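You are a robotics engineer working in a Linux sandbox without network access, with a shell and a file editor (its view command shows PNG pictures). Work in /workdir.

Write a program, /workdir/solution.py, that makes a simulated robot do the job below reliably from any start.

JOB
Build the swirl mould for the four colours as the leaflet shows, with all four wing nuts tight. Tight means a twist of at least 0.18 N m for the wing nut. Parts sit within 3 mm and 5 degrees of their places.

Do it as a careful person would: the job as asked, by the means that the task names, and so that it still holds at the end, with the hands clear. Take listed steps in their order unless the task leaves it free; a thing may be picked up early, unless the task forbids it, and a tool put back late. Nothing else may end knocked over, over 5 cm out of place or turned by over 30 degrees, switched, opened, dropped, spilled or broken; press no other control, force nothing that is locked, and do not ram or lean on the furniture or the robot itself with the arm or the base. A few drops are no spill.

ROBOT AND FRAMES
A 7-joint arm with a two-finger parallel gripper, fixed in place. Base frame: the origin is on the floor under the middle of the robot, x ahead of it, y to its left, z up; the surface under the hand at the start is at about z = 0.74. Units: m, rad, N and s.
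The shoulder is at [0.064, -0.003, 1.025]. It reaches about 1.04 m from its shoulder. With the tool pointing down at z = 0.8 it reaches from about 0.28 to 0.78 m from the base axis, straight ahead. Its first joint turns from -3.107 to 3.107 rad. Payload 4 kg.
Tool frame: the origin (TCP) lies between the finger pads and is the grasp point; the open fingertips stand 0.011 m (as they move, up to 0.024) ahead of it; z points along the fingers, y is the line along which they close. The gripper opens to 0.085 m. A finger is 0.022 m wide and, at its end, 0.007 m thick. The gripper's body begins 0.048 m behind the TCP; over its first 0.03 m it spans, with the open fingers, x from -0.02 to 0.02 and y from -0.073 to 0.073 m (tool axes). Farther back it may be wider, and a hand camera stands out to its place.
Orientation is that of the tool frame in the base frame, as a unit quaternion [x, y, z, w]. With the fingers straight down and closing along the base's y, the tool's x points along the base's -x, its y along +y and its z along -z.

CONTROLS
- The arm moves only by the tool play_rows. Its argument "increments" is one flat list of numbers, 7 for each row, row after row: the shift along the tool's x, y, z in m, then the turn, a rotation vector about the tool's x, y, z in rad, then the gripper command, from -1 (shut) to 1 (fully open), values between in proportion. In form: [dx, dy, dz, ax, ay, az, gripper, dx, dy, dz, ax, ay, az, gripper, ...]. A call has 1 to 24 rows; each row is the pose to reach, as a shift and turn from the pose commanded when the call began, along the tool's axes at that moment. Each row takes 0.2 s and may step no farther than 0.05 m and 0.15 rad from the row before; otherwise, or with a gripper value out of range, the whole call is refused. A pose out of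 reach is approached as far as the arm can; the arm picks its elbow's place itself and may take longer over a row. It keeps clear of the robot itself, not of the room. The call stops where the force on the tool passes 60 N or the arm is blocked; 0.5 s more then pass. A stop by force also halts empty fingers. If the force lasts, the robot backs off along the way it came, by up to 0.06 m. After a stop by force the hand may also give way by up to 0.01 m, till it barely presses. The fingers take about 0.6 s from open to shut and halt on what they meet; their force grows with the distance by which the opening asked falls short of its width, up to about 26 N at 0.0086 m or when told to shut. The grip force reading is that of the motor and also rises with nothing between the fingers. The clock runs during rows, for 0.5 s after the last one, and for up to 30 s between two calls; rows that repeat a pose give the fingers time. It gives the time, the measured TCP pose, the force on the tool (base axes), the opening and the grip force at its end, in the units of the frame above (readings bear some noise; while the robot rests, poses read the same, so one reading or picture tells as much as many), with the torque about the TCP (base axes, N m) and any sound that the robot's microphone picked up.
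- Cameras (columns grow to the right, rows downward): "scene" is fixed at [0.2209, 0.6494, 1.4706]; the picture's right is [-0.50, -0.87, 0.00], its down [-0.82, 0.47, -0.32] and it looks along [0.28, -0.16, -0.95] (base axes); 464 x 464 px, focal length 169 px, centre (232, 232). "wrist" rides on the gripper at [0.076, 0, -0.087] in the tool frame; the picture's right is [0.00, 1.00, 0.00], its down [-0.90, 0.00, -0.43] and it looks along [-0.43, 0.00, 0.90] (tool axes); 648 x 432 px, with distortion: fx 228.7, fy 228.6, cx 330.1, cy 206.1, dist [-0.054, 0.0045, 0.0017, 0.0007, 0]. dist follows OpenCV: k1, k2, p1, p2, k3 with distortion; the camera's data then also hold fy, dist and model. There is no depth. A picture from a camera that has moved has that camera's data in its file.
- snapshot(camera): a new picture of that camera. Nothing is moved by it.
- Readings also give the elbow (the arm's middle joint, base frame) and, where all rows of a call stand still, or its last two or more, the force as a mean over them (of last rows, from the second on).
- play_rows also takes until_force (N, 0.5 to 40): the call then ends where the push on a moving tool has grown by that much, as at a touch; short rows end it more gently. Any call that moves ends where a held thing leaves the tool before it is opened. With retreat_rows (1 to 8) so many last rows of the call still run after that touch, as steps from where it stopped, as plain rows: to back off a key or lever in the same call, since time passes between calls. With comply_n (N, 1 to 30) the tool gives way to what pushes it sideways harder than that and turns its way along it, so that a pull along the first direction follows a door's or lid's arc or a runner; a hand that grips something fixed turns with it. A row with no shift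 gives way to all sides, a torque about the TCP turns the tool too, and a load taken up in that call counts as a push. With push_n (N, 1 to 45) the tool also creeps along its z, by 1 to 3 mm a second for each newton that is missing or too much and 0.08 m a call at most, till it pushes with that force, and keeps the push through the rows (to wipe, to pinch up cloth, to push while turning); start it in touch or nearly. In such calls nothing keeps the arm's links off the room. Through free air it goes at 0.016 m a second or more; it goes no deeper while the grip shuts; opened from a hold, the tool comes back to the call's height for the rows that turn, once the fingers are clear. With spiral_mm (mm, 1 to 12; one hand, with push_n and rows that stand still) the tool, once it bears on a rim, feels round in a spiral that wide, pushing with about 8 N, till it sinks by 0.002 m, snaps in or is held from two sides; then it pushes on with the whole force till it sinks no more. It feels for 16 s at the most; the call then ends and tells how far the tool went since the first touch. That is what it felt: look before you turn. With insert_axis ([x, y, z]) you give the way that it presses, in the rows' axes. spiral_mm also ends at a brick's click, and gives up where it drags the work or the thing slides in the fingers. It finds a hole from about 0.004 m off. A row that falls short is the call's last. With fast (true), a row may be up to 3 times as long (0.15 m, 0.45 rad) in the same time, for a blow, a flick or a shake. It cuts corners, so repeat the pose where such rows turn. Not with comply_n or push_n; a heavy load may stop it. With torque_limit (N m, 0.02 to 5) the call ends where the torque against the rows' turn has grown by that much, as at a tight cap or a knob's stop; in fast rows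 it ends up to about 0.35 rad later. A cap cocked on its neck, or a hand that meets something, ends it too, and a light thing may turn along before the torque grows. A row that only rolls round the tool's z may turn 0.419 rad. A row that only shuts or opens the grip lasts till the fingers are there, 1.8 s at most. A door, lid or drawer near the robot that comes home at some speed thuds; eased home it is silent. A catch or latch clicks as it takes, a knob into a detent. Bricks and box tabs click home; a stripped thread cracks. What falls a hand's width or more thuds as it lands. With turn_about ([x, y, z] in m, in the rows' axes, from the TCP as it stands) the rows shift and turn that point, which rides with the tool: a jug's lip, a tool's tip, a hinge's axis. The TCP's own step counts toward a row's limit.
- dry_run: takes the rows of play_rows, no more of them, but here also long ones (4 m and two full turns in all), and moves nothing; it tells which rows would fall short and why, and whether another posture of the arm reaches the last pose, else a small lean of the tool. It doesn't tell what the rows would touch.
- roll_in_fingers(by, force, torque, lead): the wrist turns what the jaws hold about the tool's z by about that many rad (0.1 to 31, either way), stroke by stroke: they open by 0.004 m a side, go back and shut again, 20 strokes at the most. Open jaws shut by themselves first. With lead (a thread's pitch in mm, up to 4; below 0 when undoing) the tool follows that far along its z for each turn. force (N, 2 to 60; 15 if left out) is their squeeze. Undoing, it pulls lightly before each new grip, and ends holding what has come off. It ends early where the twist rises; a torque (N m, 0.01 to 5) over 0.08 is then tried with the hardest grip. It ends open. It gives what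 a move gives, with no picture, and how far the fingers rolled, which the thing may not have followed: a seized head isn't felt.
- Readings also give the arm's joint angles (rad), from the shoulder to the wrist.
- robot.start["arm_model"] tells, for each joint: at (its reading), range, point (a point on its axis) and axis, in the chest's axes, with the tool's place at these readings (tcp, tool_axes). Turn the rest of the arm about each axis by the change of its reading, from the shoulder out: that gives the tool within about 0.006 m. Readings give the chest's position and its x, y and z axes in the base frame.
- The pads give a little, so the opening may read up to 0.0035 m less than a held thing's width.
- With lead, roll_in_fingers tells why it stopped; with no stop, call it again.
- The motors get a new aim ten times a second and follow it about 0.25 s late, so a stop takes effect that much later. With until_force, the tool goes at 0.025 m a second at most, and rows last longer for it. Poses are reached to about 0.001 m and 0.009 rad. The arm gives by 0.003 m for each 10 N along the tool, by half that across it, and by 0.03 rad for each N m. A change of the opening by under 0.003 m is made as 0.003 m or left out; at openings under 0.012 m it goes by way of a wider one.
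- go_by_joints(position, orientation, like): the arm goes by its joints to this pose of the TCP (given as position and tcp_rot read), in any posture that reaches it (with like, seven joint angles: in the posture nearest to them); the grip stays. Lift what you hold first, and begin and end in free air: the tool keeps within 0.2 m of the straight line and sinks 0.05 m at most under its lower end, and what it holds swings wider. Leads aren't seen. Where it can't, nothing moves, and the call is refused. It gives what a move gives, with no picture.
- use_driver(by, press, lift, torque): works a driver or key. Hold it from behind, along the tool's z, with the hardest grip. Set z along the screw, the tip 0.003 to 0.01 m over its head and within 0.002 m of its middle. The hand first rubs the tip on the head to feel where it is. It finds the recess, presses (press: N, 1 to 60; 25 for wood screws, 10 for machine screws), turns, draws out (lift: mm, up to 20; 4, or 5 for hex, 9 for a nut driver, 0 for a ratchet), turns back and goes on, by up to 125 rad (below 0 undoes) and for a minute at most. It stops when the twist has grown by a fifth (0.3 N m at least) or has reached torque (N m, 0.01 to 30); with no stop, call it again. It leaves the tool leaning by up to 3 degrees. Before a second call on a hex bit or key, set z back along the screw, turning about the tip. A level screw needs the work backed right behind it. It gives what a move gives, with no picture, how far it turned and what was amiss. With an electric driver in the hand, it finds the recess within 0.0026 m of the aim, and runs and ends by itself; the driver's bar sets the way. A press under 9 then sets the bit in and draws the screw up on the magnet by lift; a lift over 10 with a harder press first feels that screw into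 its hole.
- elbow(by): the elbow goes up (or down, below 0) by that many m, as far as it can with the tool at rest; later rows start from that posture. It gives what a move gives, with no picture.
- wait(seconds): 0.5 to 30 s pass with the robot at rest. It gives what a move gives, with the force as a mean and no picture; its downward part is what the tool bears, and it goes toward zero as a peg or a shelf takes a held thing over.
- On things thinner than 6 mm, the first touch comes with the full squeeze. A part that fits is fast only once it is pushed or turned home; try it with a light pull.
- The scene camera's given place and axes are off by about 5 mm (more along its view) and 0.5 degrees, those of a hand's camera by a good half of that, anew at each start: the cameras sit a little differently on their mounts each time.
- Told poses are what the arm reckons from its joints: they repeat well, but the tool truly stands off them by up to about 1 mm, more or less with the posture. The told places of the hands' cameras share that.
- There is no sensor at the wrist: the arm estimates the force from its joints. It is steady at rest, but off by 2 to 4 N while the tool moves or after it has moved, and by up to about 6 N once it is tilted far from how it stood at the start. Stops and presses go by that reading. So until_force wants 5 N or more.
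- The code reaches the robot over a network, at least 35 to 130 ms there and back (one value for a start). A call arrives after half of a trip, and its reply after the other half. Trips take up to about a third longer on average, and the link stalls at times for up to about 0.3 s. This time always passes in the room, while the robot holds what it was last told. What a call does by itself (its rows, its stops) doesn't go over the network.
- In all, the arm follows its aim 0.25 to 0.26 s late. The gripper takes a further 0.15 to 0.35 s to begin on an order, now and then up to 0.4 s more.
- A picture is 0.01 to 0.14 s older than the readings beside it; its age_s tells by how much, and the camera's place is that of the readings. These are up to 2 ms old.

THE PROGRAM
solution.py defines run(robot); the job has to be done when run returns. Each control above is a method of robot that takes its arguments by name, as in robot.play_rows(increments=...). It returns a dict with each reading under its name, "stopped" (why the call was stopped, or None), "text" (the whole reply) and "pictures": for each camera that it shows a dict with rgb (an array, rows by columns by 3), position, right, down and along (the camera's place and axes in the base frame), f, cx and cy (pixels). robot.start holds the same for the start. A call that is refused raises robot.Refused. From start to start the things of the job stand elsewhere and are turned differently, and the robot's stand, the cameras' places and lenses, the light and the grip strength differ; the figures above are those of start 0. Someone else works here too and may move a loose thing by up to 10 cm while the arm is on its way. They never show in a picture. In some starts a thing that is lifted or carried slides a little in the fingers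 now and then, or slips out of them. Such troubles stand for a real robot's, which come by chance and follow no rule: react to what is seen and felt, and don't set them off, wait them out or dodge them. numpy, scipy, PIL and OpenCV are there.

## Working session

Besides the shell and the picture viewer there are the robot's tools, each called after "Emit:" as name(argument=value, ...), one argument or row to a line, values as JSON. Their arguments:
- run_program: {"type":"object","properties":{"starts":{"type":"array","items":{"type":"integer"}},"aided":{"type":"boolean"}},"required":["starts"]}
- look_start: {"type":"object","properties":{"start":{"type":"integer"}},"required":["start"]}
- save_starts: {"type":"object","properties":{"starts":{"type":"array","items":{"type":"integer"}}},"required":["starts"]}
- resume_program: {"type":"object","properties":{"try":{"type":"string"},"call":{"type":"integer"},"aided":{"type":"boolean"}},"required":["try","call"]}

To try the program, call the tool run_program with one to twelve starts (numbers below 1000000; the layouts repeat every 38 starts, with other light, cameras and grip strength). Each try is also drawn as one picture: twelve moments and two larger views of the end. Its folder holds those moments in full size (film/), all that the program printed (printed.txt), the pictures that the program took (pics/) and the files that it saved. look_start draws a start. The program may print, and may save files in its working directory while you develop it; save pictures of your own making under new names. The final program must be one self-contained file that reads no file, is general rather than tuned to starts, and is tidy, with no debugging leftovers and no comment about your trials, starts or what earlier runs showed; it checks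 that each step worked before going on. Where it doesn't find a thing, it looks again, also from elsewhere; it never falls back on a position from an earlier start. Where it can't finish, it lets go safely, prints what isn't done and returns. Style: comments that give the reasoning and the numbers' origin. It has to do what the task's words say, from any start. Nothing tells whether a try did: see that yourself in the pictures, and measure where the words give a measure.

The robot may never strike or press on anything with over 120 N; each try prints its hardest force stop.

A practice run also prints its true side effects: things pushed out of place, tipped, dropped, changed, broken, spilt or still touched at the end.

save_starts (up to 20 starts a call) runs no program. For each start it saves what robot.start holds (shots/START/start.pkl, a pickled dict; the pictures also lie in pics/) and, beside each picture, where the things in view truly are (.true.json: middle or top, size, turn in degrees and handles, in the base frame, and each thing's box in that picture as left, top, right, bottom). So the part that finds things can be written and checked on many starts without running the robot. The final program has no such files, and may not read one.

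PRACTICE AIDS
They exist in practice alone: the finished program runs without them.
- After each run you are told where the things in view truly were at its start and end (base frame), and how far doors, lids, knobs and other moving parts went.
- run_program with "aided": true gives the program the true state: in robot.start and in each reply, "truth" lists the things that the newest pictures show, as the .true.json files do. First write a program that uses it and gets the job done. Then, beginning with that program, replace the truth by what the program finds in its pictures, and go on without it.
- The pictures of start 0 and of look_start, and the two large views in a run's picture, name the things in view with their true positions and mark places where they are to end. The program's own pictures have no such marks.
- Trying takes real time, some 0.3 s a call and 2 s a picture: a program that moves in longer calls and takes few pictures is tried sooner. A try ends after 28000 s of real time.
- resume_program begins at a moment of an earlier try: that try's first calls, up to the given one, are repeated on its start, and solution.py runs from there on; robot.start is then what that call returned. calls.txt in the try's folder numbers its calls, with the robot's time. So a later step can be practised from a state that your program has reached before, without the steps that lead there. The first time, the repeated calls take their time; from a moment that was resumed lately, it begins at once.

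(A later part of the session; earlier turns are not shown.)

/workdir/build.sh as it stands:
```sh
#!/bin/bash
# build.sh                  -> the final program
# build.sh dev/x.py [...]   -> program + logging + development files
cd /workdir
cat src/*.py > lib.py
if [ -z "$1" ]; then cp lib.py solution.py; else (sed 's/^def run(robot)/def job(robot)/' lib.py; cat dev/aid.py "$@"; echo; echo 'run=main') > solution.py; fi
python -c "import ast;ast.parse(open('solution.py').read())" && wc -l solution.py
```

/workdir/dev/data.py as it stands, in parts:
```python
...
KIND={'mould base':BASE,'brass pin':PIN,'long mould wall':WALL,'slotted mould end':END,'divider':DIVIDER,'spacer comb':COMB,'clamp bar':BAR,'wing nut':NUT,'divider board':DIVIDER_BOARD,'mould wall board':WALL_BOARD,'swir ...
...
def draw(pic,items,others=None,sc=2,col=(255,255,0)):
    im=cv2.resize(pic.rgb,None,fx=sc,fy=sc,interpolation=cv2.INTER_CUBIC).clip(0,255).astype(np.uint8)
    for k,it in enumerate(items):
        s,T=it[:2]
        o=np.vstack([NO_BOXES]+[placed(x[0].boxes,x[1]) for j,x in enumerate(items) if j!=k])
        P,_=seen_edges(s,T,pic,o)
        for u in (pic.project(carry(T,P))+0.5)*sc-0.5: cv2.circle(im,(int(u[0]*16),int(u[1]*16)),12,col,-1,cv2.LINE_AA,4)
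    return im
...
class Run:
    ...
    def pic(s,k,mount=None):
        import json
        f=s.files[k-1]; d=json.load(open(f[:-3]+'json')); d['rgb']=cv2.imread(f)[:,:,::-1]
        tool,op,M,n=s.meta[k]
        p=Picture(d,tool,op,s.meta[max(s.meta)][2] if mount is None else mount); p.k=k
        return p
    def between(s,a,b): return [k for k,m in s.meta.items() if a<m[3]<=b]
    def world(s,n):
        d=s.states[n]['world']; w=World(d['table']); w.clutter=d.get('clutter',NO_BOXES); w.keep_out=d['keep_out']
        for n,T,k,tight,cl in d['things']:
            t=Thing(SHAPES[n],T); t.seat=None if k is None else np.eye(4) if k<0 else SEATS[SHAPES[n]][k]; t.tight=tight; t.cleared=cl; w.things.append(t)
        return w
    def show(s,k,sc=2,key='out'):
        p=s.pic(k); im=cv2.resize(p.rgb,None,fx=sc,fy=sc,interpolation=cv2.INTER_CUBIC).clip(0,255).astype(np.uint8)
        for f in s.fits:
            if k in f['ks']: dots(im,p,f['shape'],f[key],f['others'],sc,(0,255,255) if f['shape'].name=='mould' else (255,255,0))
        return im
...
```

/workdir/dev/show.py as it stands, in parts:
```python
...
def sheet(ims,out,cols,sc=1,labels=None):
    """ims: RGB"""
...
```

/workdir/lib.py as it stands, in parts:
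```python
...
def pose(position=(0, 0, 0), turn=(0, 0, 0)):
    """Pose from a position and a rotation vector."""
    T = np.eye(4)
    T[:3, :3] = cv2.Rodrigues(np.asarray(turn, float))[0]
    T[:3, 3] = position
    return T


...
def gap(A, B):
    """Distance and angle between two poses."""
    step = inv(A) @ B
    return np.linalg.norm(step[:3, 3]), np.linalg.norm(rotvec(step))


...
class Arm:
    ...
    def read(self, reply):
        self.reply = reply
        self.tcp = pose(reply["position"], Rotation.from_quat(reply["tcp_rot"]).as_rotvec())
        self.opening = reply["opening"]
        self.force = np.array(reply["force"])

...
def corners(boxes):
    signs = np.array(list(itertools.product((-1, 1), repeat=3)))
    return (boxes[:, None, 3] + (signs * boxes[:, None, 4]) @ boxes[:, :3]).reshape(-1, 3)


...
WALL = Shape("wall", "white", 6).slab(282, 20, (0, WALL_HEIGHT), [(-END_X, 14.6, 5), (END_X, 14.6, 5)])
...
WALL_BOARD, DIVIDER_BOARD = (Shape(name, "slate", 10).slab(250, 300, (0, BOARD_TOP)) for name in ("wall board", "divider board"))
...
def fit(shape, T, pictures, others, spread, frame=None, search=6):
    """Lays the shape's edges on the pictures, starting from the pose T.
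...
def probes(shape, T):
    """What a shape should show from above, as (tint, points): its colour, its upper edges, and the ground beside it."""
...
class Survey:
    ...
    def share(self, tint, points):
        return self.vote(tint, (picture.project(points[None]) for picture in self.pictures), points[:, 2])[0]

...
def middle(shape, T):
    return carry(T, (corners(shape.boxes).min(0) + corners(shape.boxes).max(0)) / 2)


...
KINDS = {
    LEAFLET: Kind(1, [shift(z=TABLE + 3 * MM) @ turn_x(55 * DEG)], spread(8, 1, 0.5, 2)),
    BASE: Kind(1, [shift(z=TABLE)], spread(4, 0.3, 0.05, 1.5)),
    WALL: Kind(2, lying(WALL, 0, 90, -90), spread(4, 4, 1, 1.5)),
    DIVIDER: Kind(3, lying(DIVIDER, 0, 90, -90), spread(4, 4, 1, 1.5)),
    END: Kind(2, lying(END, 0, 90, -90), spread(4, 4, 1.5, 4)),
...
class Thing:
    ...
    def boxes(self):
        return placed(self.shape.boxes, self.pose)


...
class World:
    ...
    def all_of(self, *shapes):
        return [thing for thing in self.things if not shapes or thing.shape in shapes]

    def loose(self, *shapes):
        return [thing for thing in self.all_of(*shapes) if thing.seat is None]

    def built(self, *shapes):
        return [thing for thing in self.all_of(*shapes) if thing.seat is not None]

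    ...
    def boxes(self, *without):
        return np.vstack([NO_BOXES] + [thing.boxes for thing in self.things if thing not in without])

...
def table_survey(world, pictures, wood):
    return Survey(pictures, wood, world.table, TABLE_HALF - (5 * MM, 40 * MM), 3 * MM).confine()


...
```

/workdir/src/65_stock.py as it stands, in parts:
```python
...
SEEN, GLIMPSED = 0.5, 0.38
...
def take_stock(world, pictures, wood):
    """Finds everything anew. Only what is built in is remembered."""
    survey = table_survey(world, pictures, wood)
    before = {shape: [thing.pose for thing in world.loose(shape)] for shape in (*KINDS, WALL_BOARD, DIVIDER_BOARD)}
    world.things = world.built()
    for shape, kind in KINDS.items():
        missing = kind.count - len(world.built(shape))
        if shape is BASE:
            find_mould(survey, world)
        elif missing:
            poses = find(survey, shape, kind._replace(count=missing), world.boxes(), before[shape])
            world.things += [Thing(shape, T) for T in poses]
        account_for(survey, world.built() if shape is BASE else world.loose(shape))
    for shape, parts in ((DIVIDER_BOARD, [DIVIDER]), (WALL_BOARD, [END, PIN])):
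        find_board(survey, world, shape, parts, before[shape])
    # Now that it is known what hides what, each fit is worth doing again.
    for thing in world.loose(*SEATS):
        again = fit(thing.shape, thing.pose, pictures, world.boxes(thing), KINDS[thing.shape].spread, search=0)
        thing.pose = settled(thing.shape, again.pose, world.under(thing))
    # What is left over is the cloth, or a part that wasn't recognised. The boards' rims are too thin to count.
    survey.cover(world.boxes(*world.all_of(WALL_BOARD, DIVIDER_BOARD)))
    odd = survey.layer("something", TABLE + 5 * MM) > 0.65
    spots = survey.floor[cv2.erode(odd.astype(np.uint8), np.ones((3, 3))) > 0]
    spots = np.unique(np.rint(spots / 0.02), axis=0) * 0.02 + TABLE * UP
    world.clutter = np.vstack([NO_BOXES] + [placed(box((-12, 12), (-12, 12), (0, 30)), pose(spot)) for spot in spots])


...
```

```bash
cd /workdir; sed -n 1,66p runs/035_start125/log.txt | cut -c1-130 | grep -v elbow | head -60; sed -n 160,240p runs/035_start125/log.txt | cut -c1-150 | head -30; cat dev/data.py dev/show.py
```

```text
=== BACK call 143
#144 play_rows 3  t=299.6 p=[0.2552, 0.548, 0.9604] F=[-0.9, -1.5, 1.6] M=[0.07, -0.21, -0.27] op=0.0848 ff=0.1 j3=-0.248  
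=== ROUND call 144
#145 play_rows 22  t=304.6 p=[0.047, 0.4202, 0.9805] F=[0.0, 0.4, 0.2] M=[-0.01, 0.11, -0.16] op=0.0848 ff=0.1 j3=-0.122  
#146 snapshot
#147 play_rows 6  t=306.4 p=[0.1097, 0.4174, 0.9804] F=[-0.3, 0.8, 0.6] M=[-0.04, 0.1, -0.09] op=0.0848 ff=0.0 j3=-0.037  
#148 snapshot
#149 play_rows 9  t=308.9 p=[0.2542, 0.3724, 0.9803] F=[0.4, -0.1, 0.2] M=[0.09, 0.12, -0.09] op=0.0848 ff=0.0 j3=0.12  
#150 snapshot
#151 play_rows 9  t=311.4 p=[0.3737, 0.2783, 0.9806] F=[-0.6, 0.3, 0.2] M=[0.04, 0.0, -0.05] op=0.0848 ff=0.0 j3=0.239  
#152 snapshot
#153 play_rows 9  t=313.8 p=[0.4516, 0.1483, 0.9809] F=[0.7, 1.3, 0.1] M=[-0.23, 0.1, 0.01] op=0.0848 ff=0.0 j3=0.394  
#155 snapshot
#157 play_rows 9  t=318.1 p=[0.4795, -0.0002, 0.9801] F=[0.4, -1.1, -0.1] M=[0.18, 0.09, 0.0] op=0.0848 ff=0.0 j3=0.536  
#159 snapshot
#161 play_rows 24  t=325.3 p=[0.6451, -0.0013, 0.9863] F=[1.0, -0.2, -0.4] M=[0.05, 0.15, 0.0] op=0.0848 ff=0.1 j3=1.042  
#162 play_rows 10  t=327.9 p=[0.6807, -0.0006, 0.9802] F=[-0.9, 0.8, -0.4] M=[-0.07, -0.12, -0.02] op=0.0848 ff=0.1 j3=1.131  
#164 snapshot
#166 play_rows 11  t=334.0 p=[0.6399, 0.2204, 0.9802] F=[0.1, 0.6, 0.4] M=[-0.08, 0.14, -0.02] op=0.0848 ff=0.1 j3=0.209  
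#167 snapshot
#168 play_rows 11  t=336.9 p=[0.5249, 0.4122, 0.9801] F=[1.0, 0.0, 1.4] M=[0.05, 0.16, -0.05] op=0.0848 ff=0.1 j3=0.138  
#169 snapshot
#170 play_rows 11  t=339.8 p=[0.3489, 0.5506, 0.9797] F=[-0.1, 0.2, 0.1] M=[0.06, 0.08, 0.02] op=0.0848 ff=0.1 j3=0.065  
#171 snapshot
#172 play_rows 14  t=343.3 p=[0.1127, 0.4378, 0.9793] F=[0.0, 0.6, 1.3] M=[0.02, 0.08, 0.01] op=0.0848 ff=0.1 j3=-0.065  
#173 snapshot
#174 play_rows 7  t=345.4 p=[0.0468, 0.4702, 0.9791] F=[-0.6, 0.7, 1.2] M=[-0.03, -0.04, -0.05] op=0.0848 ff=0.1 j3=-0.12  
#175 snapshot
#176 play_rows 19  t=379.8 p=[0.0419, 0.6406, 1.0498] F=[0.4, 0.0, -0.5] M=[-0.01, 0.12, 0.13] op=0.0848 ff=0.0 j3=-0.363  
#178 snapshot
#179 play_rows 7  t=383.6 p=[0.1362, 0.6359, 1.0498] F=[-0.1, 0.0, -0.2] M=[-0.02, 0.12, -0.07] op=0.0848 ff=0.2 j3=0.012  
#180 snapshot
#181 play_rows 11  t=386.5 p=[0.357, 0.5671, 1.0502] F=[0.9, 0.6, -0.4] M=[0.01, 0.15, -0.03] op=0.0848 ff=0.2 j3=0.042  
#182 snapshot
#183 play_rows 11  t=389.3 p=[0.5392, 0.4246, 1.0497] F=[-0.4, 0.2, -0.4] M=[0.09, 0.07, -0.08] op=0.0848 ff=0.1 j3=0.075  
#184 snapshot
#185 play_rows 11  t=392.2 p=[0.6582, 0.2272, 1.0492] F=[-0.3, 0.5, 0.8] M=[-0.03, 0.05, 0.11] op=0.0848 ff=0.1 j3=0.106  
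#186 snapshot
#187 play_rows 11  t=395.0 p=[0.7003, -0.0003, 1.0494] F=[0.3, 0.8, 1.1] M=[-0.01, 0.12, 0.01] op=0.0848 ff=0.1 j3=0.134  
#188 snapshot
#189 play_rows 17  t=399.1 p=[0.5642, -0.1261, 0.9992] F=[1.2, 0.9, 1.7] M=[-0.14, 0.18, -0.12] op=0.0848 ff=0.0 j3=-0.068  
#190 snapshot
#191 play_rows 10  t=401.8 p=[0.5763, 0.0618, 0.9991] F=[-0.4, -1.1, 0.3] M=[0.14, 0.07, -0.06] op=0.0848 ff=0.1 j3=-0.194  
#192 snapshot
#193 play_rows 10  t=404.4 p=[0.5208, 0.241, 1.0002] F=[-0.2, 0.5, -0.3] M=[-0.01, -0.04, -0.12] op=0.0848 ff=0.2 j3=-0.316  
#194 snapshot
#195 play_rows 10  t=407.1 p=[0.4052, 0.3894, 0.9999] F=[0.2, -0.3, 0.3] M=[0.04, 0.06, -0.07] op=0.0848 ff=0.0 j3=-0.401  
#197 snapshot
#198 play_rows 10  t=411.2 p=[0.2453, 0.4863, 1.0001] F=[0.7, -0.1, -0.1] M=[-0.03, 0.23, -0.02] op=0.0848 ff=0.0 j3=-0.25  
#199 snapshot
#200 play_rows 10  t=413.9 p=[0.0604, 0.52, 0.9993] F=[0.8, -0.1, 0.0] M=[0.12, 0.17, 0.09] op=0.0848 ff=0.1 j3=-0.354  {'heard': 
#202 snapshot
=== STOCK wall:1
=== STEP call 202 t=415.4 built 2
=== TROUBLE no wall is found that can be taken
=== BACK call 202
=== ROUND call 202
=== STEP call 255 t=561.4 built 2
#256 play_rows 24  t=566.9 p=[0.17, 0.5012, 1.0758] F=[0.2, 0.3, 1.2] M=[0.05, 0.06, -0.01] op=0.0852 ff=0.1 j3=-0.173  
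#257 play_rows 3  t=568.2 p=[0.1892, 0.5875, 1.076] F=[0.1, 0.5, 0.5] M=[-0.08, -0.02, 0.0] op=0.0852 ff=0.1 j3=-0.159  
#258 snapshot
#259 play_rows 13  t=571.4 p=[0.1892, 0.5867, 1.0749] F=[-0.1, -0.3, -0.3] M=[0.04, -0.1, 0.07] op=0.0852 ff=0.0 j3=0.059  
#260 snapshot
#261 play_rows 13  t=574.7 p=[0.1894, 0.587, 1.0738] F=[0.6, 1.1, -0.2] M=[-0.02, 0.04, 0.0] op=0.0852 ff=0.1 j3=0.325  
#262 snapshot
   fit wall p42 n=382 s=0.74 d=[-0.0, -0.0, 0.0] [-0.0, -0.0, 0.0]
   fit grooves p42 n=44 s=0.02 d=[0.0, -0.0, -0.0] [-0.0, -0.0, 0.0]
   fit grooves p42 n=420 s=0.50 d=[0.0, 0.0, -0.2] [0.0, 0.0, 0.0]
=== holds wall 44 err=[0.2, 0.2, 0.0] tilt 90/90 yaw 60.0/-45.8
=== take wall lean 70 20 w 0.02 open 0.042 0.042 cost 1.86
#263 play_rows 24  t=584.8 p=[0.1603, 0.4148, 0.9429] F=[-1.3, 0.0, 0.6] M=[0.18, -0.16, -0.13] op=0.042 ff=0.1 j3=-0.183  
#264 play_rows 18  t=589.1 p=[0.2612, 0.5439, 0.9132] F=[-0.2, -1.4, 0.5] M=[0.2, -0.14, -0.16] op=0.042 ff=0.2 j3=-0.557  
#265 elbow 0 {'by': 0.2} t=590.9 p=[0.2617, 0.5438, 0.9131] F=[-0.2, -1.7, 0.0] M=[0.21, 0.03, -0.26] op=0.042 ff=0.1 j3=-0.052  {'out of reach, appro
#266 snapshot
   fit wall p45 n=117 s=0.47 d=[-0.0, -0.2, -0.4] [0.2, 0.0, -0.0]
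   fit wall p45 n=117 s=0.49 d=[-0.5, -0.2, -0.2] [0.2, 0.0, -0.0]
=== TROUBLE the wall is not where it was
=== BACK call 266
#267 play_rows 4  t=592.4 p=[0.2621, 0.5437, 0.9599] F=[0.1, -1.6, -0.1] M=[0.17, 0.01, -0.34] op=0.042 ff=0.1 j3=-0.068  
=== ROUND call 267
#268 play_rows 21  t=597.1 p=[0.0475, 0.4204, 0.9812] F=[-0.6, 0.2, 0.1] M=[-0.07, -0.04, 0.04] op=0.0852 ff=0.2 j3=0.054  
#269 snapshot
#270 play_rows 6  t=599.0 p=[0.1106, 0.4172, 0.9803] F=[-0.6, -0.7, -0.7] M=[0.14, -0.12, -0.04] op=0.0852 ff=0.0 j3=0.138  
#271 snapshot
#272 play_rows 9  t=601.5 p=[0.2554, 0.3724, 0.9793] F=[-0.2, -0.7, 0.3] M=[0.29, 0.09, 0.0] op=0.0852 ff=0.1 j3=0.288  
#273 snapshot
#274 play_rows 9  t=603.9 p=[0.3742, 0.2788, 0.9793] F=[-0.5, 0.4, 0.3] M=[0.11, -0.19, -0.09] op=0.0852 ff=0.0 j3=0.443  
import sys,pickle; sys.path.insert(0,'/workdir'); sys.path.insert(0,'/workdir/dev')
from lib import *
import lib
from show import sheet
np.set_printoptions(suppress=True,linewidth=200,precision=3)
KIND={'mould base':BASE,'brass pin':PIN,'long mould wall':WALL,'slotted mould end':END,'divider':DIVIDER,'spacer comb':COMB,'clamp bar':BAR,'wing nut':NUT,'divider board':DIVIDER_BOARD,'mould wall board':WALL_BOARD,'swirl mould leaflet':LEAFLET}
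def true_pose(t):
    s=KIND[t['name']]; T=pose(t['centre'],(0,0,t['yaw']*DEG))
    if s is BAR: T=T@turn_z(np.pi/2)
    if s is LEAFLET: return at_height(T,0.74)@shift(0,-0.0965,0.003)@turn_x(55*DEG)
    if t['tilt']>45: T=T@turn_x(np.pi/2)
    return T@shift(z=-t['size'][2]/2)
def tcp_of(r): return pose(r['position'],Rotation.from_quat(r['tcp_rot']).as_rotvec())
def load(i):
    d=pickle.load(open(f'/workdir/data/s{i}.pkl','rb'))
    M=inv(tcp_of(d['start']))@camera_place(d['start']['pictures']['wrist'])
    pics=[Picture(x['pic'],tcp_of(x['reply']),x['reply']['opening'],M) for x in d['data']]
    th=[(KIND[t['name']],true_pose(t),t) for t in d['truth'] if t['name'] in KIND]
    return pics,th,M,d
def draw(pic,items,others=None,sc=2,col=(255,255,0)):
    im=cv2.resize(pic.rgb,None,fx=sc,fy=sc,interpolation=cv2.INTER_CUBIC).clip(0,255).astype(np.uint8)
    for k,it in enumerate(items):
        s,T=it[:2]
        o=np.vstack([NO_BOXES]+[placed(x[0].boxes,x[1]) for j,x in enumerate(items) if j!=k])
        P,_=seen_edges(s,T,pic,o)
        for u in (pic.project(carry(T,P))+0.5)*sc-0.5: cv2.circle(im,(int(u[0]*16),int(u[1]*16)),12,col,-1,cv2.LINE_AA,4)
    return im
def wire(im,pic,boxes,sc=2,col=(255,0,0)):
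    for b in boxes:
        c=corners(b[None])
        for i,j in itertools.combinations(range(8),2):
            if bin(i^j).count('1')==1:
                u=(pic.project(np.linspace(c[i],c[j],6))+0.5)*sc-0.5
                if pic.inside(u/sc,-100).all(): cv2.polylines(im,[(u*16).astype(np.int32)],False,col,1,cv2.LINE_AA,4)
    return im
def things(i):
    import json
    th={}
    for c in ('scene','wrist'):
        for t in json.load(open(f'/workdir/shots/{i}/pics/000_{c}.true.json'))['things']:
            th[(t['name'],tuple(t['centre']))]=t
    return [(KIND[t['name']],true_pose(t),t) for t in th.values() if t['name'] in KIND]
COL={'base':(150,150,160),'wall':(255,255,255),'pin':(255,200,0),'end':(255,100,160),'divider':(0,200,200),'comb':(120,90,60),'bar':(200,200,255),'nut':(255,60,60),'leaflet':(200,200,120)}
def topview(items,extra=(),sc=500,x0=-0.25,y0=-0.55,n=1.5):
    im=np.zeros((int(n*sc),int(n*sc),3),np.uint8)
    px=lambda P:(np.c_[(y0+n-P[:,1])*sc,(x0+n-P[:,0])*sc]*16).astype(np.int32)
    cv2.circle(im,tuple(int(v) for v in px(SHOULDER[None])[0]),int(0.70*sc*16),(0,90,0),1,cv2.LINE_AA,4)
    for boxes,col in [(placed(it[0].boxes,it[1]),COL.get(it[0].name,(70,90,130))) for it in items]+list(extra):
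        for b in boxes: cv2.polylines(im,[cv2.convexHull(px(corners(b[None])))],True,col,1,cv2.LINE_AA,4)
    return im
def table_from_scene(st):
    sc=st['pictures']['scene']
    p=Picture(sc,np.eye(4),0.085,camera_place(sc))
    xs=np.arange(-0.8,1.5,0.005); X,Y=np.meshgrid(xs,xs)
    px=p.project(np.dstack([X,Y,0*X+TABLE])); o=sample(p.rgb,px)*p.inside(px)[...,None]
    l=np.log(o+4); a=l[...,0]-l[...,1]; b=l[...,1]-l[...,2]
    m=((a>0.08)&(a<0.6)&(b>0.15)&(b<0.75)).astype(np.uint8)
    m=cv2.morphologyEx(m,cv2.MORPH_OPEN,np.ones((5,5)))
    n,lab,stt,c=cv2.connectedComponentsWithStats(cv2.dilate(m,np.ones((9,9))))
    k=1+np.argmax(stt[1:,4])
    pts=np.c_[X[(lab==k)&(m>0)],Y[(lab==k)&(m>0)]].astype(np.float32)
    r=cv2.minAreaRect(pts); ang=round(r[2]%90/45)%2*45*DEG
    u=np.array([np.cos(ang),np.sin(ang)]); v=np.array([-u[1],u[0]])
    far=np.percentile(pts@u,99.8); right=np.percentile(pts@v,0.3)
    return pose((*((far-0.4)*u+(right+0.66)*v),TABLE),(0,0,ang)),np.array([0.4,0.66])
def true_world(i):
    import os
    st=pickle.load(open(f'/workdir/shots/{i}/start.pkl','rb'))
    w=World(table_from_scene(st)[0]); th=things(i)
    if os.path.exists(f'/workdir/data/w{i}.pkl'): w.table,c,_=pickle.load(open(f'/workdir/data/w{i}.pkl','rb')); w.clutter=np.vstack([NO_BOXES]+[placed(box((-12,12),(-12,12),(0,30)),pose(p)) for p in c[::4]])
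    if os.path.exists(f'/workdir/data/s{i}.pkl'):
        for x in load(i)[1]:
            if not any(y[0] is x[0] and np.linalg.norm(np.subtract(x[2]['centre'],y[2]['centre']))<0.004 for y in th): th.append(x)
    w.things=[Thing(s,T) for s,T,t in th]
    def frame(P,Q):
        P=np.array(P)*MM; Q=np.array(Q); a=heading(Q[1]-Q[0])-heading(P[1]-P[0])
        T=turn_z(a); return moved(T,(*(Q.mean(0)[:2]-carry(T,(*P.mean(0),0))[:2]),TABLE))
    side=lambda t:t.pose[:3,3]@w.table[:3,1]; depth=lambda t:t.pose[:3,3]@w.table[:3,0]
    if not w.all_of(WALL_BOARD): w.things.append(Thing(WALL_BOARD,frame([(35,-75),(35,75)],[t.pose[:3,3] for t in sorted(w.all_of(END),key=depth)])))
    if not w.all_of(DIVIDER_BOARD): w.things.append(Thing(DIVIDER_BOARD,frame([(103,0),(27,0)],[t.pose[:3,3] for t in sorted(w.all_of(DIVIDER),key=side)[::2]])))
    if not w.all_of(LEAFLET): w.things.append(Thing(LEAFLET,w.table@shift(0.07,0.05)@turn_z(-np.pi/2)@shift(z=0.003)@turn_x(55*DEG)))
    w.base.seat=np.eye(4)
    return w
SHAPES={s.name:s for s in KIND.values()}; SHAPES['grooves']=WALL.grooves; SHAPES['holders']=CHEEKS
class Run:
    def __init__(s,name):
        import glob
        s.dir=f'/workdir/runs/{name}'; s.files=sorted(glob.glob(s.dir+'/pics/*_wrist.png'),key=lambda f:int(f.split('/')[-1].split('_')[0])); s.meta={}; s.fits=[]; s.states={}; s.truth={}
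        f=open(s.dir+'/fits.pkl','rb')
        try:
            while 1:
                r=pickle.load(f)
                if r[0]=='pic': s.meta[r[1]]=r[2:6]; s.truth[r[1]]=r[6] if len(r)>6 else []
                elif r[0]=='state': s.states[r[1]]=dict(r[3],tag=r[2])
                else:
                    sh=SHAPES[r[2]] if isinstance(r[2],str) else Shape('mould','grey',0)
                    if sh.name=='mould': sh.edges,sh.radii,sh.boxes=[x.astype(float) for x in r[2]]; sh.cores=sh.boxes
                    s.fits.append(dict(k=r[1][0],ks=r[1],shape=sh,T=r[3],others=r[4].astype(float),spread=r[5],axes=r[6],search=r[7],out=r[8],support=r[9]))
        except EOFError: pass
        s.files=s.files[len(s.files)-len(s.meta):]
    def pic(s,k,mount=None):
        import json
        f=s.files[k-1]; d=json.load(open(f[:-3]+'json')); d['rgb']=cv2.imread(f)[:,:,::-1]
        tool,op,M,n=s.meta[k]
        p=Picture(d,tool,op,s.meta[max(s.meta)][2] if mount is None else mount); p.k=k
        return p
    def between(s,a,b): return [k for k,m in s.meta.items() if a<m[3]<=b]
    def world(s,n):
        d=s.states[n]['world']; w=World(d['table']); w.clutter=d.get('clutter',NO_BOXES); w.keep_out=d['keep_out']
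        for n,T,k,tight,cl in d['things']:
            t=Thing(SHAPES[n],T); t.seat=None if k is None else np.eye(4) if k<0 else SEATS[SHAPES[n]][k]; t.tight=tight; t.cleared=cl; w.things.append(t)
        return w
    def show(s,k,sc=2,key='out'):
        p=s.pic(k); im=cv2.resize(p.rgb,None,fx=sc,fy=sc,interpolation=cv2.INTER_CUBIC).clip(0,255).astype(np.uint8)
        for f in s.fits:
            if k in f['ks']: dots(im,p,f['shape'],f[key],f['others'],sc,(0,255,255) if f['shape'].name=='mould' else (255,255,0))
        return im
def dots(im,p,shape,T,others,sc,col):
    P,_=seen_edges(shape,T,p,others)
    for u in (p.project(carry(T,P))+0.5)*sc-0.5: cv2.circle(im,(int(u[0]*16),int(u[1]*16)),14,col,-1,cv2.LINE_AA,4)
    return im
import cv2,numpy as np,os
def sheet(ims,out,cols,sc=1,labels=None):
    """ims: RGB"""
    if os.path.exists(out): os.remove(out)
    ims=[np.clip(i,0,255).astype(np.uint8) for i in ims]; ims=[np.dstack([i]*3) if i.ndim==2 else i[:,:,::-1] for i in ims]
    ims=[cv2.resize(i,None,fx=sc,fy=sc,interpolation=cv2.INTER_AREA if sc<1 else cv2.INTER_CUBIC) for i in ims]
    h=max(i.shape[0] for i in ims); w=max(i.shape[1] for i in ims)
    ims=[np.ascontiguousarray(np.pad(i,((0,h-i.shape[0]),(0,w-i.shape[1]),(0,0)))) for i in ims]
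    for i,l in zip(ims,labels or []): cv2.putText(i,str(l),(4,h-6),0,0.5,(0,255,255),1)
    while len(ims)%cols: ims.append(ims[0]*0)
    cv2.imwrite(out,np.vstack([np.hstack(ims[i:i+cols]) for i in range(0,len(ims),cols)]))
```

```bash
cd /workdir/dev; cat > t_tall.py <<'EOF'
from data import *
r=Run('035_start125'); r0=Run('032_start125')
print(sorted((n,s['tag']) for n,s in r.states.items()))
for n,a,b,c in ((144,144,175,202),(267,267,298,323)):
    w=r.world(n); wood=r.states[n]['wood']
    t=w.loose(WALL)[0]; print('hint',t.pose[:3,3],corners(t.boxes)[:,2].max())
    for ks in (r.between(a,b),r.between(a,c)):
        pics=[r.pic(k) for k in ks]
        sv=table_survey(w,pics,wood)
        one=fit(WALL,t.pose,pics,w.boxes(t),KINDS[WALL].spread)
        one2=fit(WALL,t.pose,pics,w.boxes(*w.loose(*KINDS),*w.all_of(WALL_BOARD,DIVIDER_BOARD)),KINDS[WALL].spread)
        print(len(pics),one.support,one.count,one2.support,one2.count,gap(one.pose,t.pose),[round(sv.share(ti,p).mean(),2) for ti,p in probes(WALL,one.pose)])
ims=[]
w=r.world(144); t=w.loose(WALL)[0]
for k in r.between(144,175): ims.append(draw(r.pic(k),[(WALL,t.pose)],sc=1))
sheet(ims,'/tmp/a.png',4,0.6)
EOF
OMP_NUM_THREADS=1 python t_tall.py
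```

```text
[(143, 'back'), (144, 'round'), (202, 'round'), (231, 'step'), (255, 'step'), (266, 'back'), (267, 'round'), (323, 'round'), (380, 'step'), (406, 'back')]
hint [0.208 0.617 0.889] 1.029951596627252
12 0.5767441860465117 645 0.58 650 (np.float64(0.0015045282395438845), np.float64(0.008339331779440406)) [np.float32(0.33), np.float32(0.32), np.float32(0.33)]
24 0.507177033492823 1672 0.505664877757901 1677 (np.float64(0.0007328407176518541), np.float64(0.006854506323301372)) [np.float32(0.72), np.float32(0.42), np.float32(0.31)]
hint [0.159 0.604 0.889] 1.0300000002366634
12 0.5484351713859911 671 0.5484351713859911 671 (np.float64(0.00030475006197457376), np.float64(0.0014320177973154986)) [np.float32(0.33), np.float32(0.31), np.float32(0.33)]
24 0.5501635768811342 1834 0.5501635768811342 1834 (np.float64(0.0004217923418632782), np.float64(0.0014746235407993359)) [np.float32(0.63), np.float32(0.4), np.float32(0.39)]
```

View /tmp/a.png

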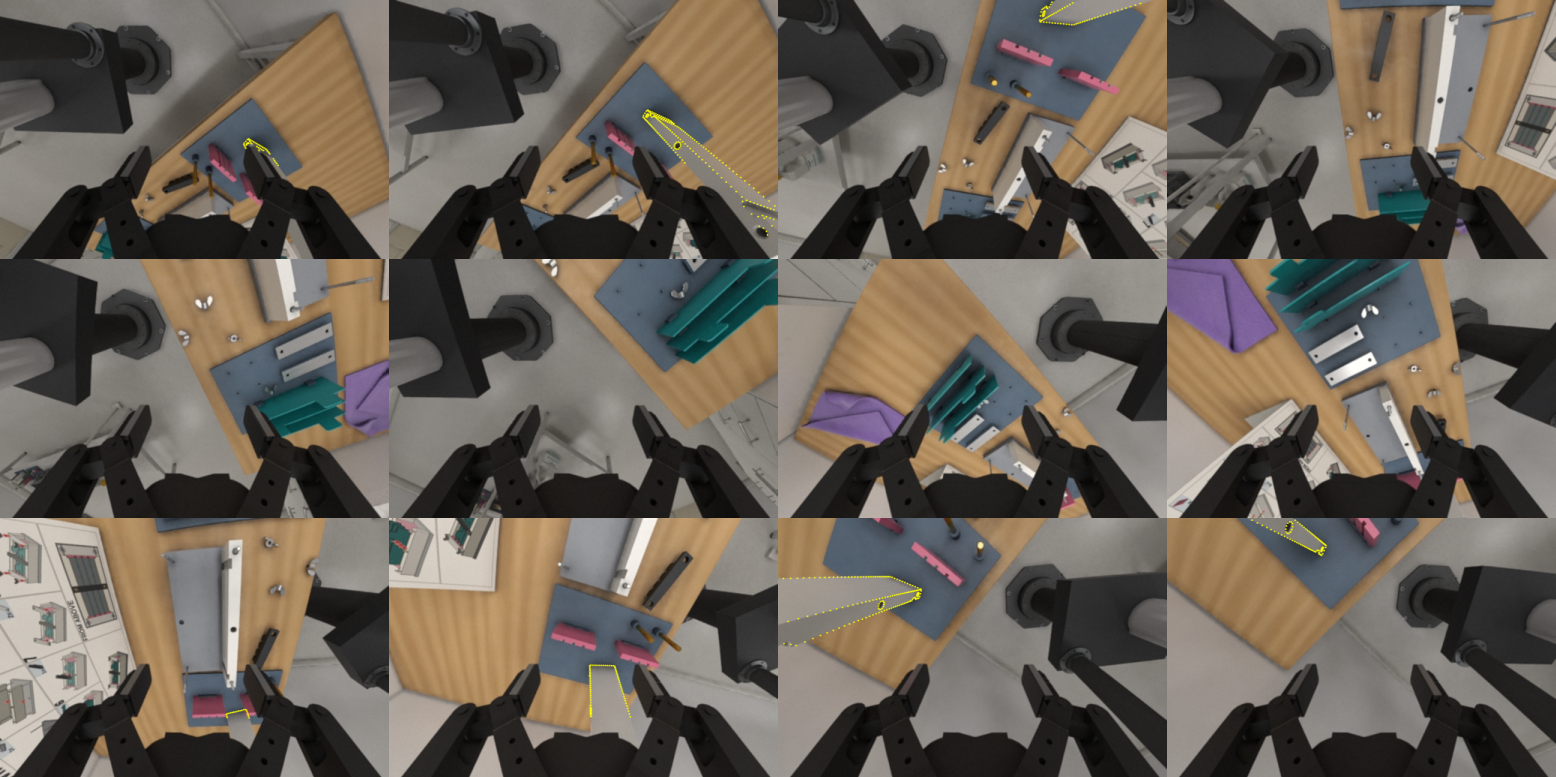

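```bash
cd /workdir; grep -n "OVERHEAD" src/*.py | head; python - <<'EOF'
p='/workdir/src/65_stock.py'; s=open(p).read()
old='''    """Finds everything anew. Only what is built in is remembered."""
    survey = table_survey(world, pictures, wood)
    before = {shape: [thing.pose for thing in world.loose(shape)] for shape in (*KINDS, WALL_BOARD, DIVIDER_BOARD)}
    world.things = world.built()
    for shape, kind in KINDS.items():
        missing = kind.count - len(world.built(shape))
'''
new='''    """Finds everything anew. Only what is built in is remembered, and a wall on end whose edges still show.

    The top of such a wall is out of the pictures, so its colour can't lead to it.
    """
    survey = table_survey(world, pictures, wood)
    before = {shape: [thing.pose for thing in world.loose(shape)] for shape in (*KINDS, WALL_BOARD, DIVIDER_BOARD)}
    world.things = world.built() + [
        wall for wall in world.loose(WALL) if abs(wall.pose[2, 0]) > 0.9
        and fit(WALL, wall.pose, pictures, world.boxes(wall), KINDS[WALL].spread).support > GLIMPSED]
    for shape, kind in KINDS.items():
        missing = kind.count - len(world.all_of(shape))
'''
assert old in s; open(p,'w').write(s.replace(old,new))
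EOF
./build.sh; cd dev; cat > t_tall.py <<'EOF'
from data import *
r=Run('035_start125')
for n,a,c in ((144,144,175),(144,144,202),(144,202,231),(267,267,298),(267,267,323),(267,323,352),(267,323,380)):
    w=r.world(n); wood=r.states[n]['wood']
    t=w.loose(WALL)[0]
    pics=[r.pic(k) for k in r.between(a,c)]
    one=fit(WALL,t.pose,pics,w.boxes(t),KINDS[WALL].spread)
    take_stock(w,pics,wood)
    print(n,a,c,len(pics),round(one.support,2),one.count,{s.name:len(w.all_of(s)) for s in KIND.values()},[middle(WALL,x.pose) for x in w.loose(WALL)],len(w.clutter),flush=True)
EOF
OMP_NUM_THREADS=1 python t_tall.py
```

```text
src/50_plan.py:99:OVERHEAD = TABLE + 0.135  # nothing but the leaflet stands higher than the mould's 114 mm
src/50_plan.py:443:        return T[2, 3] + OVERHEAD - corners(placed(load, T))[:, 2].min()
src/70_hands.py:158:            place = min(azimuth, LEFTMOST), radius - np.copysign(back, radius - 0.45), min(top[2], OVERHEAD) + above
src/80_builder.py:211:                self.held, self.among_things = None, arm.tcp[2, 3] < OVERHEAD
src/80_builder.py:239:        height = OVERHEAD + np.linalg.norm(corners(placed(self.held.shape.boxes, self.grip)), axis=1).max()
2453 solution.py
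144 144 175 12 0.58 645 {'base': 1, 'pin': 2, 'wall': 2, 'end': 2, 'divider': 3, 'comb': 1, 'bar': 2, 'nut': 4, 'divider board': 1, 'wall board': 1, 'leaflet': 1} [array([0.191, 0.586, 0.889])] 166
144 144 202 24 0.51 1672 {'base': 1, 'pin': 2, 'wall': 2, 'end': 2, 'divider': 3, 'comb': 1, 'bar': 2, 'nut': 4, 'divider board': 1, 'wall board': 1, 'leaflet': 1} [array([0.191, 0.586, 0.889])] 181
144 202 231 12 0.17 393 {'base': 1, 'pin': 2, 'wall': 2, 'end': 2, 'divider': 3, 'comb': 1, 'bar': 2, 'nut': 4, 'divider board': 1, 'wall board': 1, 'leaflet': 1} [array([0.048, 0.666, 0.755])] 142
267 267 298 12 0.55 671 {'base': 1, 'pin': 2, 'wall': 2, 'end': 2, 'divider': 3, 'comb': 1, 'bar': 2, 'nut': 4, 'divider board': 1, 'wall board': 1, 'leaflet': 1} [array([0.189, 0.586, 0.889])] 165
267 267 323 24 0.55 1834 {'base': 1, 'pin': 2, 'wall': 2, 'end': 2, 'divider': 3, 'comb': 1, 'bar': 2, 'nut': 4, 'divider board': 1, 'wall board': 1, 'leaflet': 1} [array([0.189, 0.586, 0.889])] 178
267 323 352 11 0.37 479 {'base': 1, 'pin': 2, 'wall': 1, 'end': 2, 'divider': 3, 'comb': 1, 'bar': 2, 'nut': 4, 'divider board': 1, 'wall board': 1, 'leaflet': 1} [] 166
Still running in the background as job /tmp/bash_jobs.1000/b971c06a7f9b (pid 31316).
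```

```bash
tail -2 /tmp/bash_jobs.1000/b971c06a7f9b/stdout; cd /workdir; ./build.sh; cat src/00_head.py src/10_geometry.py src/20_arm.py; grep -n "open(\|pickle\|truth\|import" solution.py
```

```text
267 323 352 11 0.37 479 {'base': 1, 'pin': 2, 'wall': 1, 'end': 2, 'divider': 3, 'comb': 1, 'bar': 2, 'nut': 4, 'divider board': 1, 'wall board': 1, 'leaflet': 1} [] 166
267 323 380 24 0.13 1760 {'base': 1, 'pin': 2, 'wall': 2, 'end': 2, 'divider': 3, 'comb': 1, 'bar': 2, 'nut': 4, 'divider board': 1, 'wall board': 1, 'leaflet': 1} [array([0.033, 0.676, 0.779])] 183
2453 solution.py
"""Builds the swirl mould as its leaflet shows."""

import copy
import functools
import itertools
import math
from collections import Counter, namedtuple

import cv2
import numpy as np
from scipy import ndimage
from scipy.optimize import linear_sum_assignment
from scipy.spatial.transform import Rotation


class Trouble(Exception):
    """A step did not go as planned. The builder then looks again and plans anew."""


# ---------------------------------------------------------------------------
# Geometry. A pose is a 4 x 4 matrix; lengths are in m and angles in rad.
# ---------------------------------------------------------------------------

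MM = 0.001
DEG = np.pi / 180
UP = np.array([0.0, 0.0, 1.0])
inv = np.linalg.inv


def pose(position=(0, 0, 0), turn=(0, 0, 0)):
    """Pose from a position and a rotation vector."""
    T = np.eye(4)
    T[:3, :3] = cv2.Rodrigues(np.asarray(turn, float))[0]
    T[:3, 3] = position
    return T


def shift(x=0.0, y=0.0, z=0.0):
    return pose((x, y, z))


def turn_x(angle):
    return pose(turn=(angle, 0, 0))


def turn_y(angle):
    return pose(turn=(0, angle, 0))


def turn_z(angle):
    return pose(turn=(0, 0, angle))


def carry(T, points):
    """Points taken from the frame T into the frame that T is given in."""
    return np.asarray(points) @ T[:3, :3].T + T[:3, 3]


def rotvec(T):
    return Rotation.from_matrix(T[:3, :3]).as_rotvec()


def moved(T, offset):
    """T shifted by an offset given in the outer frame."""
    return pose(offset) @ T


def at_height(T, z):
    return moved(T, (0, 0, z - T[2, 3]))


def between(A, B, share):
    """Pose that lies this share of the way from A to B."""
    step = inv(A) @ B
    return A @ pose(share * step[:3, 3], share * rotvec(step))


def gap(A, B):
    """Distance and angle between two poses."""
    step = inv(A) @ B
    return np.linalg.norm(step[:3, 3]), np.linalg.norm(rotvec(step))


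def within(A, B, far, angle):
    return bool(np.all(np.less(gap(A, B), (far, angle))))


def heading(vector):
    return np.arctan2(vector[1], vector[0])


def wrap(angle):
    return (angle + np.pi) % (2 * np.pi) - np.pi


def unit(vectors):
    return vectors / np.maximum(np.linalg.norm(vectors, axis=-1, keepdims=True), 1e-12)


def spaced(low, high, step):
    """Evenly spaced values from low to high, no farther apart than step."""
    return np.linspace(low, high, max(2, int(np.ceil((high - low) / step)) + 1))


# ---------------------------------------------------------------------------
# The arm: what it can reach, and the calls that move it.
# ---------------------------------------------------------------------------

# From the arm model: where the first two axes cross, then the lengths up to the TCP.
SHOULDER = np.array([0.06, 0.0, 1.025])
UPPER_ARM, FOREARM, HAND = 0.4208, 0.3143, 0.3095
# The joints' ranges, drawn in so that plans keep off the stops and off a straight elbow or wrist.
# The first joint ends early on the left, where the robot's own mast stands.
JOINT_LOW = np.array([-2.9, -1.0, -2.9, 0.38, -2.6, 0.2, -2.95])
JOINT_HIGH = np.array([1.7, 2.1, 2.9, 2.45, 2.6, 1.98, 2.95])
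LEFTMOST = JOINT_HIGH[0] - 0.1
SLACK = 0.06  # on its way the arm may go this much nearer to the stops
WIDEST = 0.085
MOST_ROWS = 24
ROW_SHIFT, ROW_TURN = 0.045, 0.14  # a little under what one row may step
AIM_SHIFT, AIM_TURN = 0.6 * MM, 0.35 * DEG  # the arm rounds its aim by up to this much


def solve(T, slack=0.0):
    """Joint angles for a tool pose, with the elbow straight up. Only the elbow is kept to its range."""
    x, y, z = (T[:3, 3] - HAND * T[:3, 2] - SHOULDER).tolist()
    bend = (x * x + y * y + z * z - UPPER_ARM**2 - FOREARM**2) / (2 * UPPER_ARM * FOREARM)
    swing, elbow = math.atan2(y, x), min(max(math.acos(max(min(bend, 1), -1)), JOINT_LOW[3] - slack), JOINT_HIGH[3] + slack)
    pitch = math.atan2(math.hypot(x, y), z) - math.atan2(FOREARM * math.sin(elbow), UPPER_ARM + FOREARM * math.cos(elbow))
    a, b, c, d = math.cos(swing), math.sin(swing), math.cos(pitch + elbow), math.sin(pitch + elbow)
    rest = np.array([[a * c, b * c, -d], [-b, a, 0], [a * d, b * d, c]]) @ T[:3, :3]
    return np.array([swing, pitch, 0.0, elbow, math.atan2(-rest[1, 2], rest[0, 2]),
                     math.atan2(math.hypot(*rest[:2, 2]), rest[2, 2]), math.atan2(rest[2, 1], rest[2, 0])])


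def joints(T, slack=0.0):
    """Joint angles that reach the tool pose, or None."""
    angles = solve(T, slack)
    return angles if ((JOINT_LOW - slack < angles) & (angles < JOINT_HIGH + slack)).all() else None


def tool_at(angles):
    swing, pitch, _, elbow, twist, bend, roll = angles
    return (pose(SHOULDER, swing * UP) @ turn_y(pitch) @ shift(z=UPPER_ARM) @ turn_y(elbow) @ shift(z=FOREARM)
            @ turn_z(-twist) @ turn_y(bend) @ turn_z(np.pi - roll) @ shift(z=HAND))


def to_polar(T):
    """A tool pose as azimuth, radius, height, roll and two tilts, all about the first joint's axis.

    The roll is close to the last joint's angle: 0 with the camera on the far side.
    """
    out = T[:3, 3] - SHOULDER
    local = turn_z(-heading(out)) @ T
    tilt = unit(np.cross(-UP, local[:3, 2])) * np.arccos(np.clip(-local[2, 2], -1, 1))
    roll = heading((pose(turn=-tilt) @ local)[:3, 0])
    return np.array([heading(out), np.hypot(*out[:2]), T[2, 3], roll, *tilt[:2]])


def from_polar(azimuth, radius, height, roll, tilt_x=0.0, tilt_y=0.0):
    return (shift(*SHOULDER[:2]) @ turn_z(azimuth) @ pose((radius, 0, height), (tilt_x, tilt_y, 0))
            @ turn_z(roll) @ turn_x(np.pi))


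def arc(A, B, bulge=0.0):
    """Poses from A to B with all joints turning evenly, so that none meets its stop. A bulge is added halfway."""
    a, b = joints(A, SLACK), joints(B, SLACK)
    shares = spaced(0, 1, 0.1 / max((np.abs(b - a) + np.pi * np.abs(bulge)).max(), 0.1))
    return [tool_at(a + share * (b - a) + np.sin(np.pi * share) * bulge) for share in shares]


def rows_along(chain, step=ROW_SHIFT):
    """Rows through a chain of poses. They start and end gently, and peak at 1.3 times the mean speed."""
    times = np.cumsum([0] + [max(far / step, angle / ROW_TURN, 1e-6) for far, angle in map(gap, chain, chain[1:])])
    even = np.linspace(0, 1, int(1.3 * times[-1]) + 2)[1:]
    places = np.interp(times[-1] * (even - 0.3 * np.sin(2 * np.pi * even) / (2 * np.pi)), times, range(len(chain)))
    legs = np.minimum(places.astype(int), len(chain) - 2)
    return [between(chain[leg], chain[leg + 1], place - leg) for leg, place in zip(legs, places)]


def stop_on(path, T):
    """Where the command stands after a stop at the measured pose T: on the path, and as far along it as T."""
    legs = [(between(A, B, share), B[:3, 3] - A[:3, 3]) for A, B in zip(path, path[1:])
            for share in spaced(0, 1, 0.25 * MM / max(gap(A, B)[0], 0.05 * gap(A, B)[1], MM))]
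    P, way = min(legs, key=lambda leg: np.linalg.norm(leg[0][:3, 3] - T[:3, 3]) + 0.05 * np.abs(leg[0] - T)[:3, :3].max())
    return moved(P, unit(way) * (unit(way) @ (T[:3, 3] - P[:3, 3])))


class Arm:
    """Keeps track of the measured pose and of the commanded one, from which all rows count."""

    def __init__(self, robot):
        self.robot = robot
        self.jaws = WIDEST
        self.read(robot.start)
        self.aim = self.tcp

    def read(self, reply):
        self.reply = reply
        self.tcp = pose(reply["position"], Rotation.from_quat(reply["tcp_rot"]).as_rotvec())
        self.opening = reply["opening"]
        self.force = np.array(reply["force"])

    def call(self, control, **arguments):
        """Runs a control that leaves the arm at a pose of its own choosing."""
        try:
            self.read(control(**arguments))
        except self.robot.Refused as refusal:
            raise Trouble(f"the robot refused a move ({refusal})") from refusal
        self.aim = self.tcp
        return self.reply["stopped"]

    def play(self, poses, jaws=None, **options):
        """Goes through the poses. Returns why the arm stopped early, or None."""
        if jaws is not None:
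            self.jaws = float(np.clip(jaws, 0, WIDEST))
        for first in range(0, len(poses), MOST_ROWS):
            batch = poses[first:first + MOST_ROWS]
            steps = [inv(self.aim) @ T for T in batch]
            rows = [[*step[:3, 3], *rotvec(step), 2 * self.jaws / WIDEST - 1] for step in steps]
            start = self.aim
            stopped = self.call(self.robot.play_rows, increments=np.ravel(rows).tolist(), **options)
            if stopped:
                self.aim = stop_on([start, *batch], self.tcp)
                return stopped
            self.aim = batch[-1]
        return None

    def sync(self):
        """In free air the command lies within the rounding of the measured pose; this draws the record to it."""
        offset = np.clip(self.aim[:3, 3] - self.tcp[:3, 3], -AIM_SHIFT, AIM_SHIFT)
        turn = np.clip(rotvec(inv(self.tcp) @ self.aim), -AIM_TURN, AIM_TURN)
        self.aim = moved(self.tcp @ pose(turn=turn), offset)

    def go(self, target, jaws=None, step=ROW_SHIFT, **options):
        return self.play(rows_along([self.aim, target], step), jaws, **options)

    def set_jaws(self, jaws):
        """The fingers start up to 0.75 s late and take 0.6 s, hence the repeated rows."""
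        return self.play([self.aim] * 5, jaws)


3:import copy
4:import functools
5:import itertools
6:import math
7:from collections import Counter, namedtuple
9:import cv2
10:import numpy as np
11:from scipy import ndimage
12:from scipy.optimize import linear_sum_assignment
13:from scipy.spatial.transform import Rotation
```

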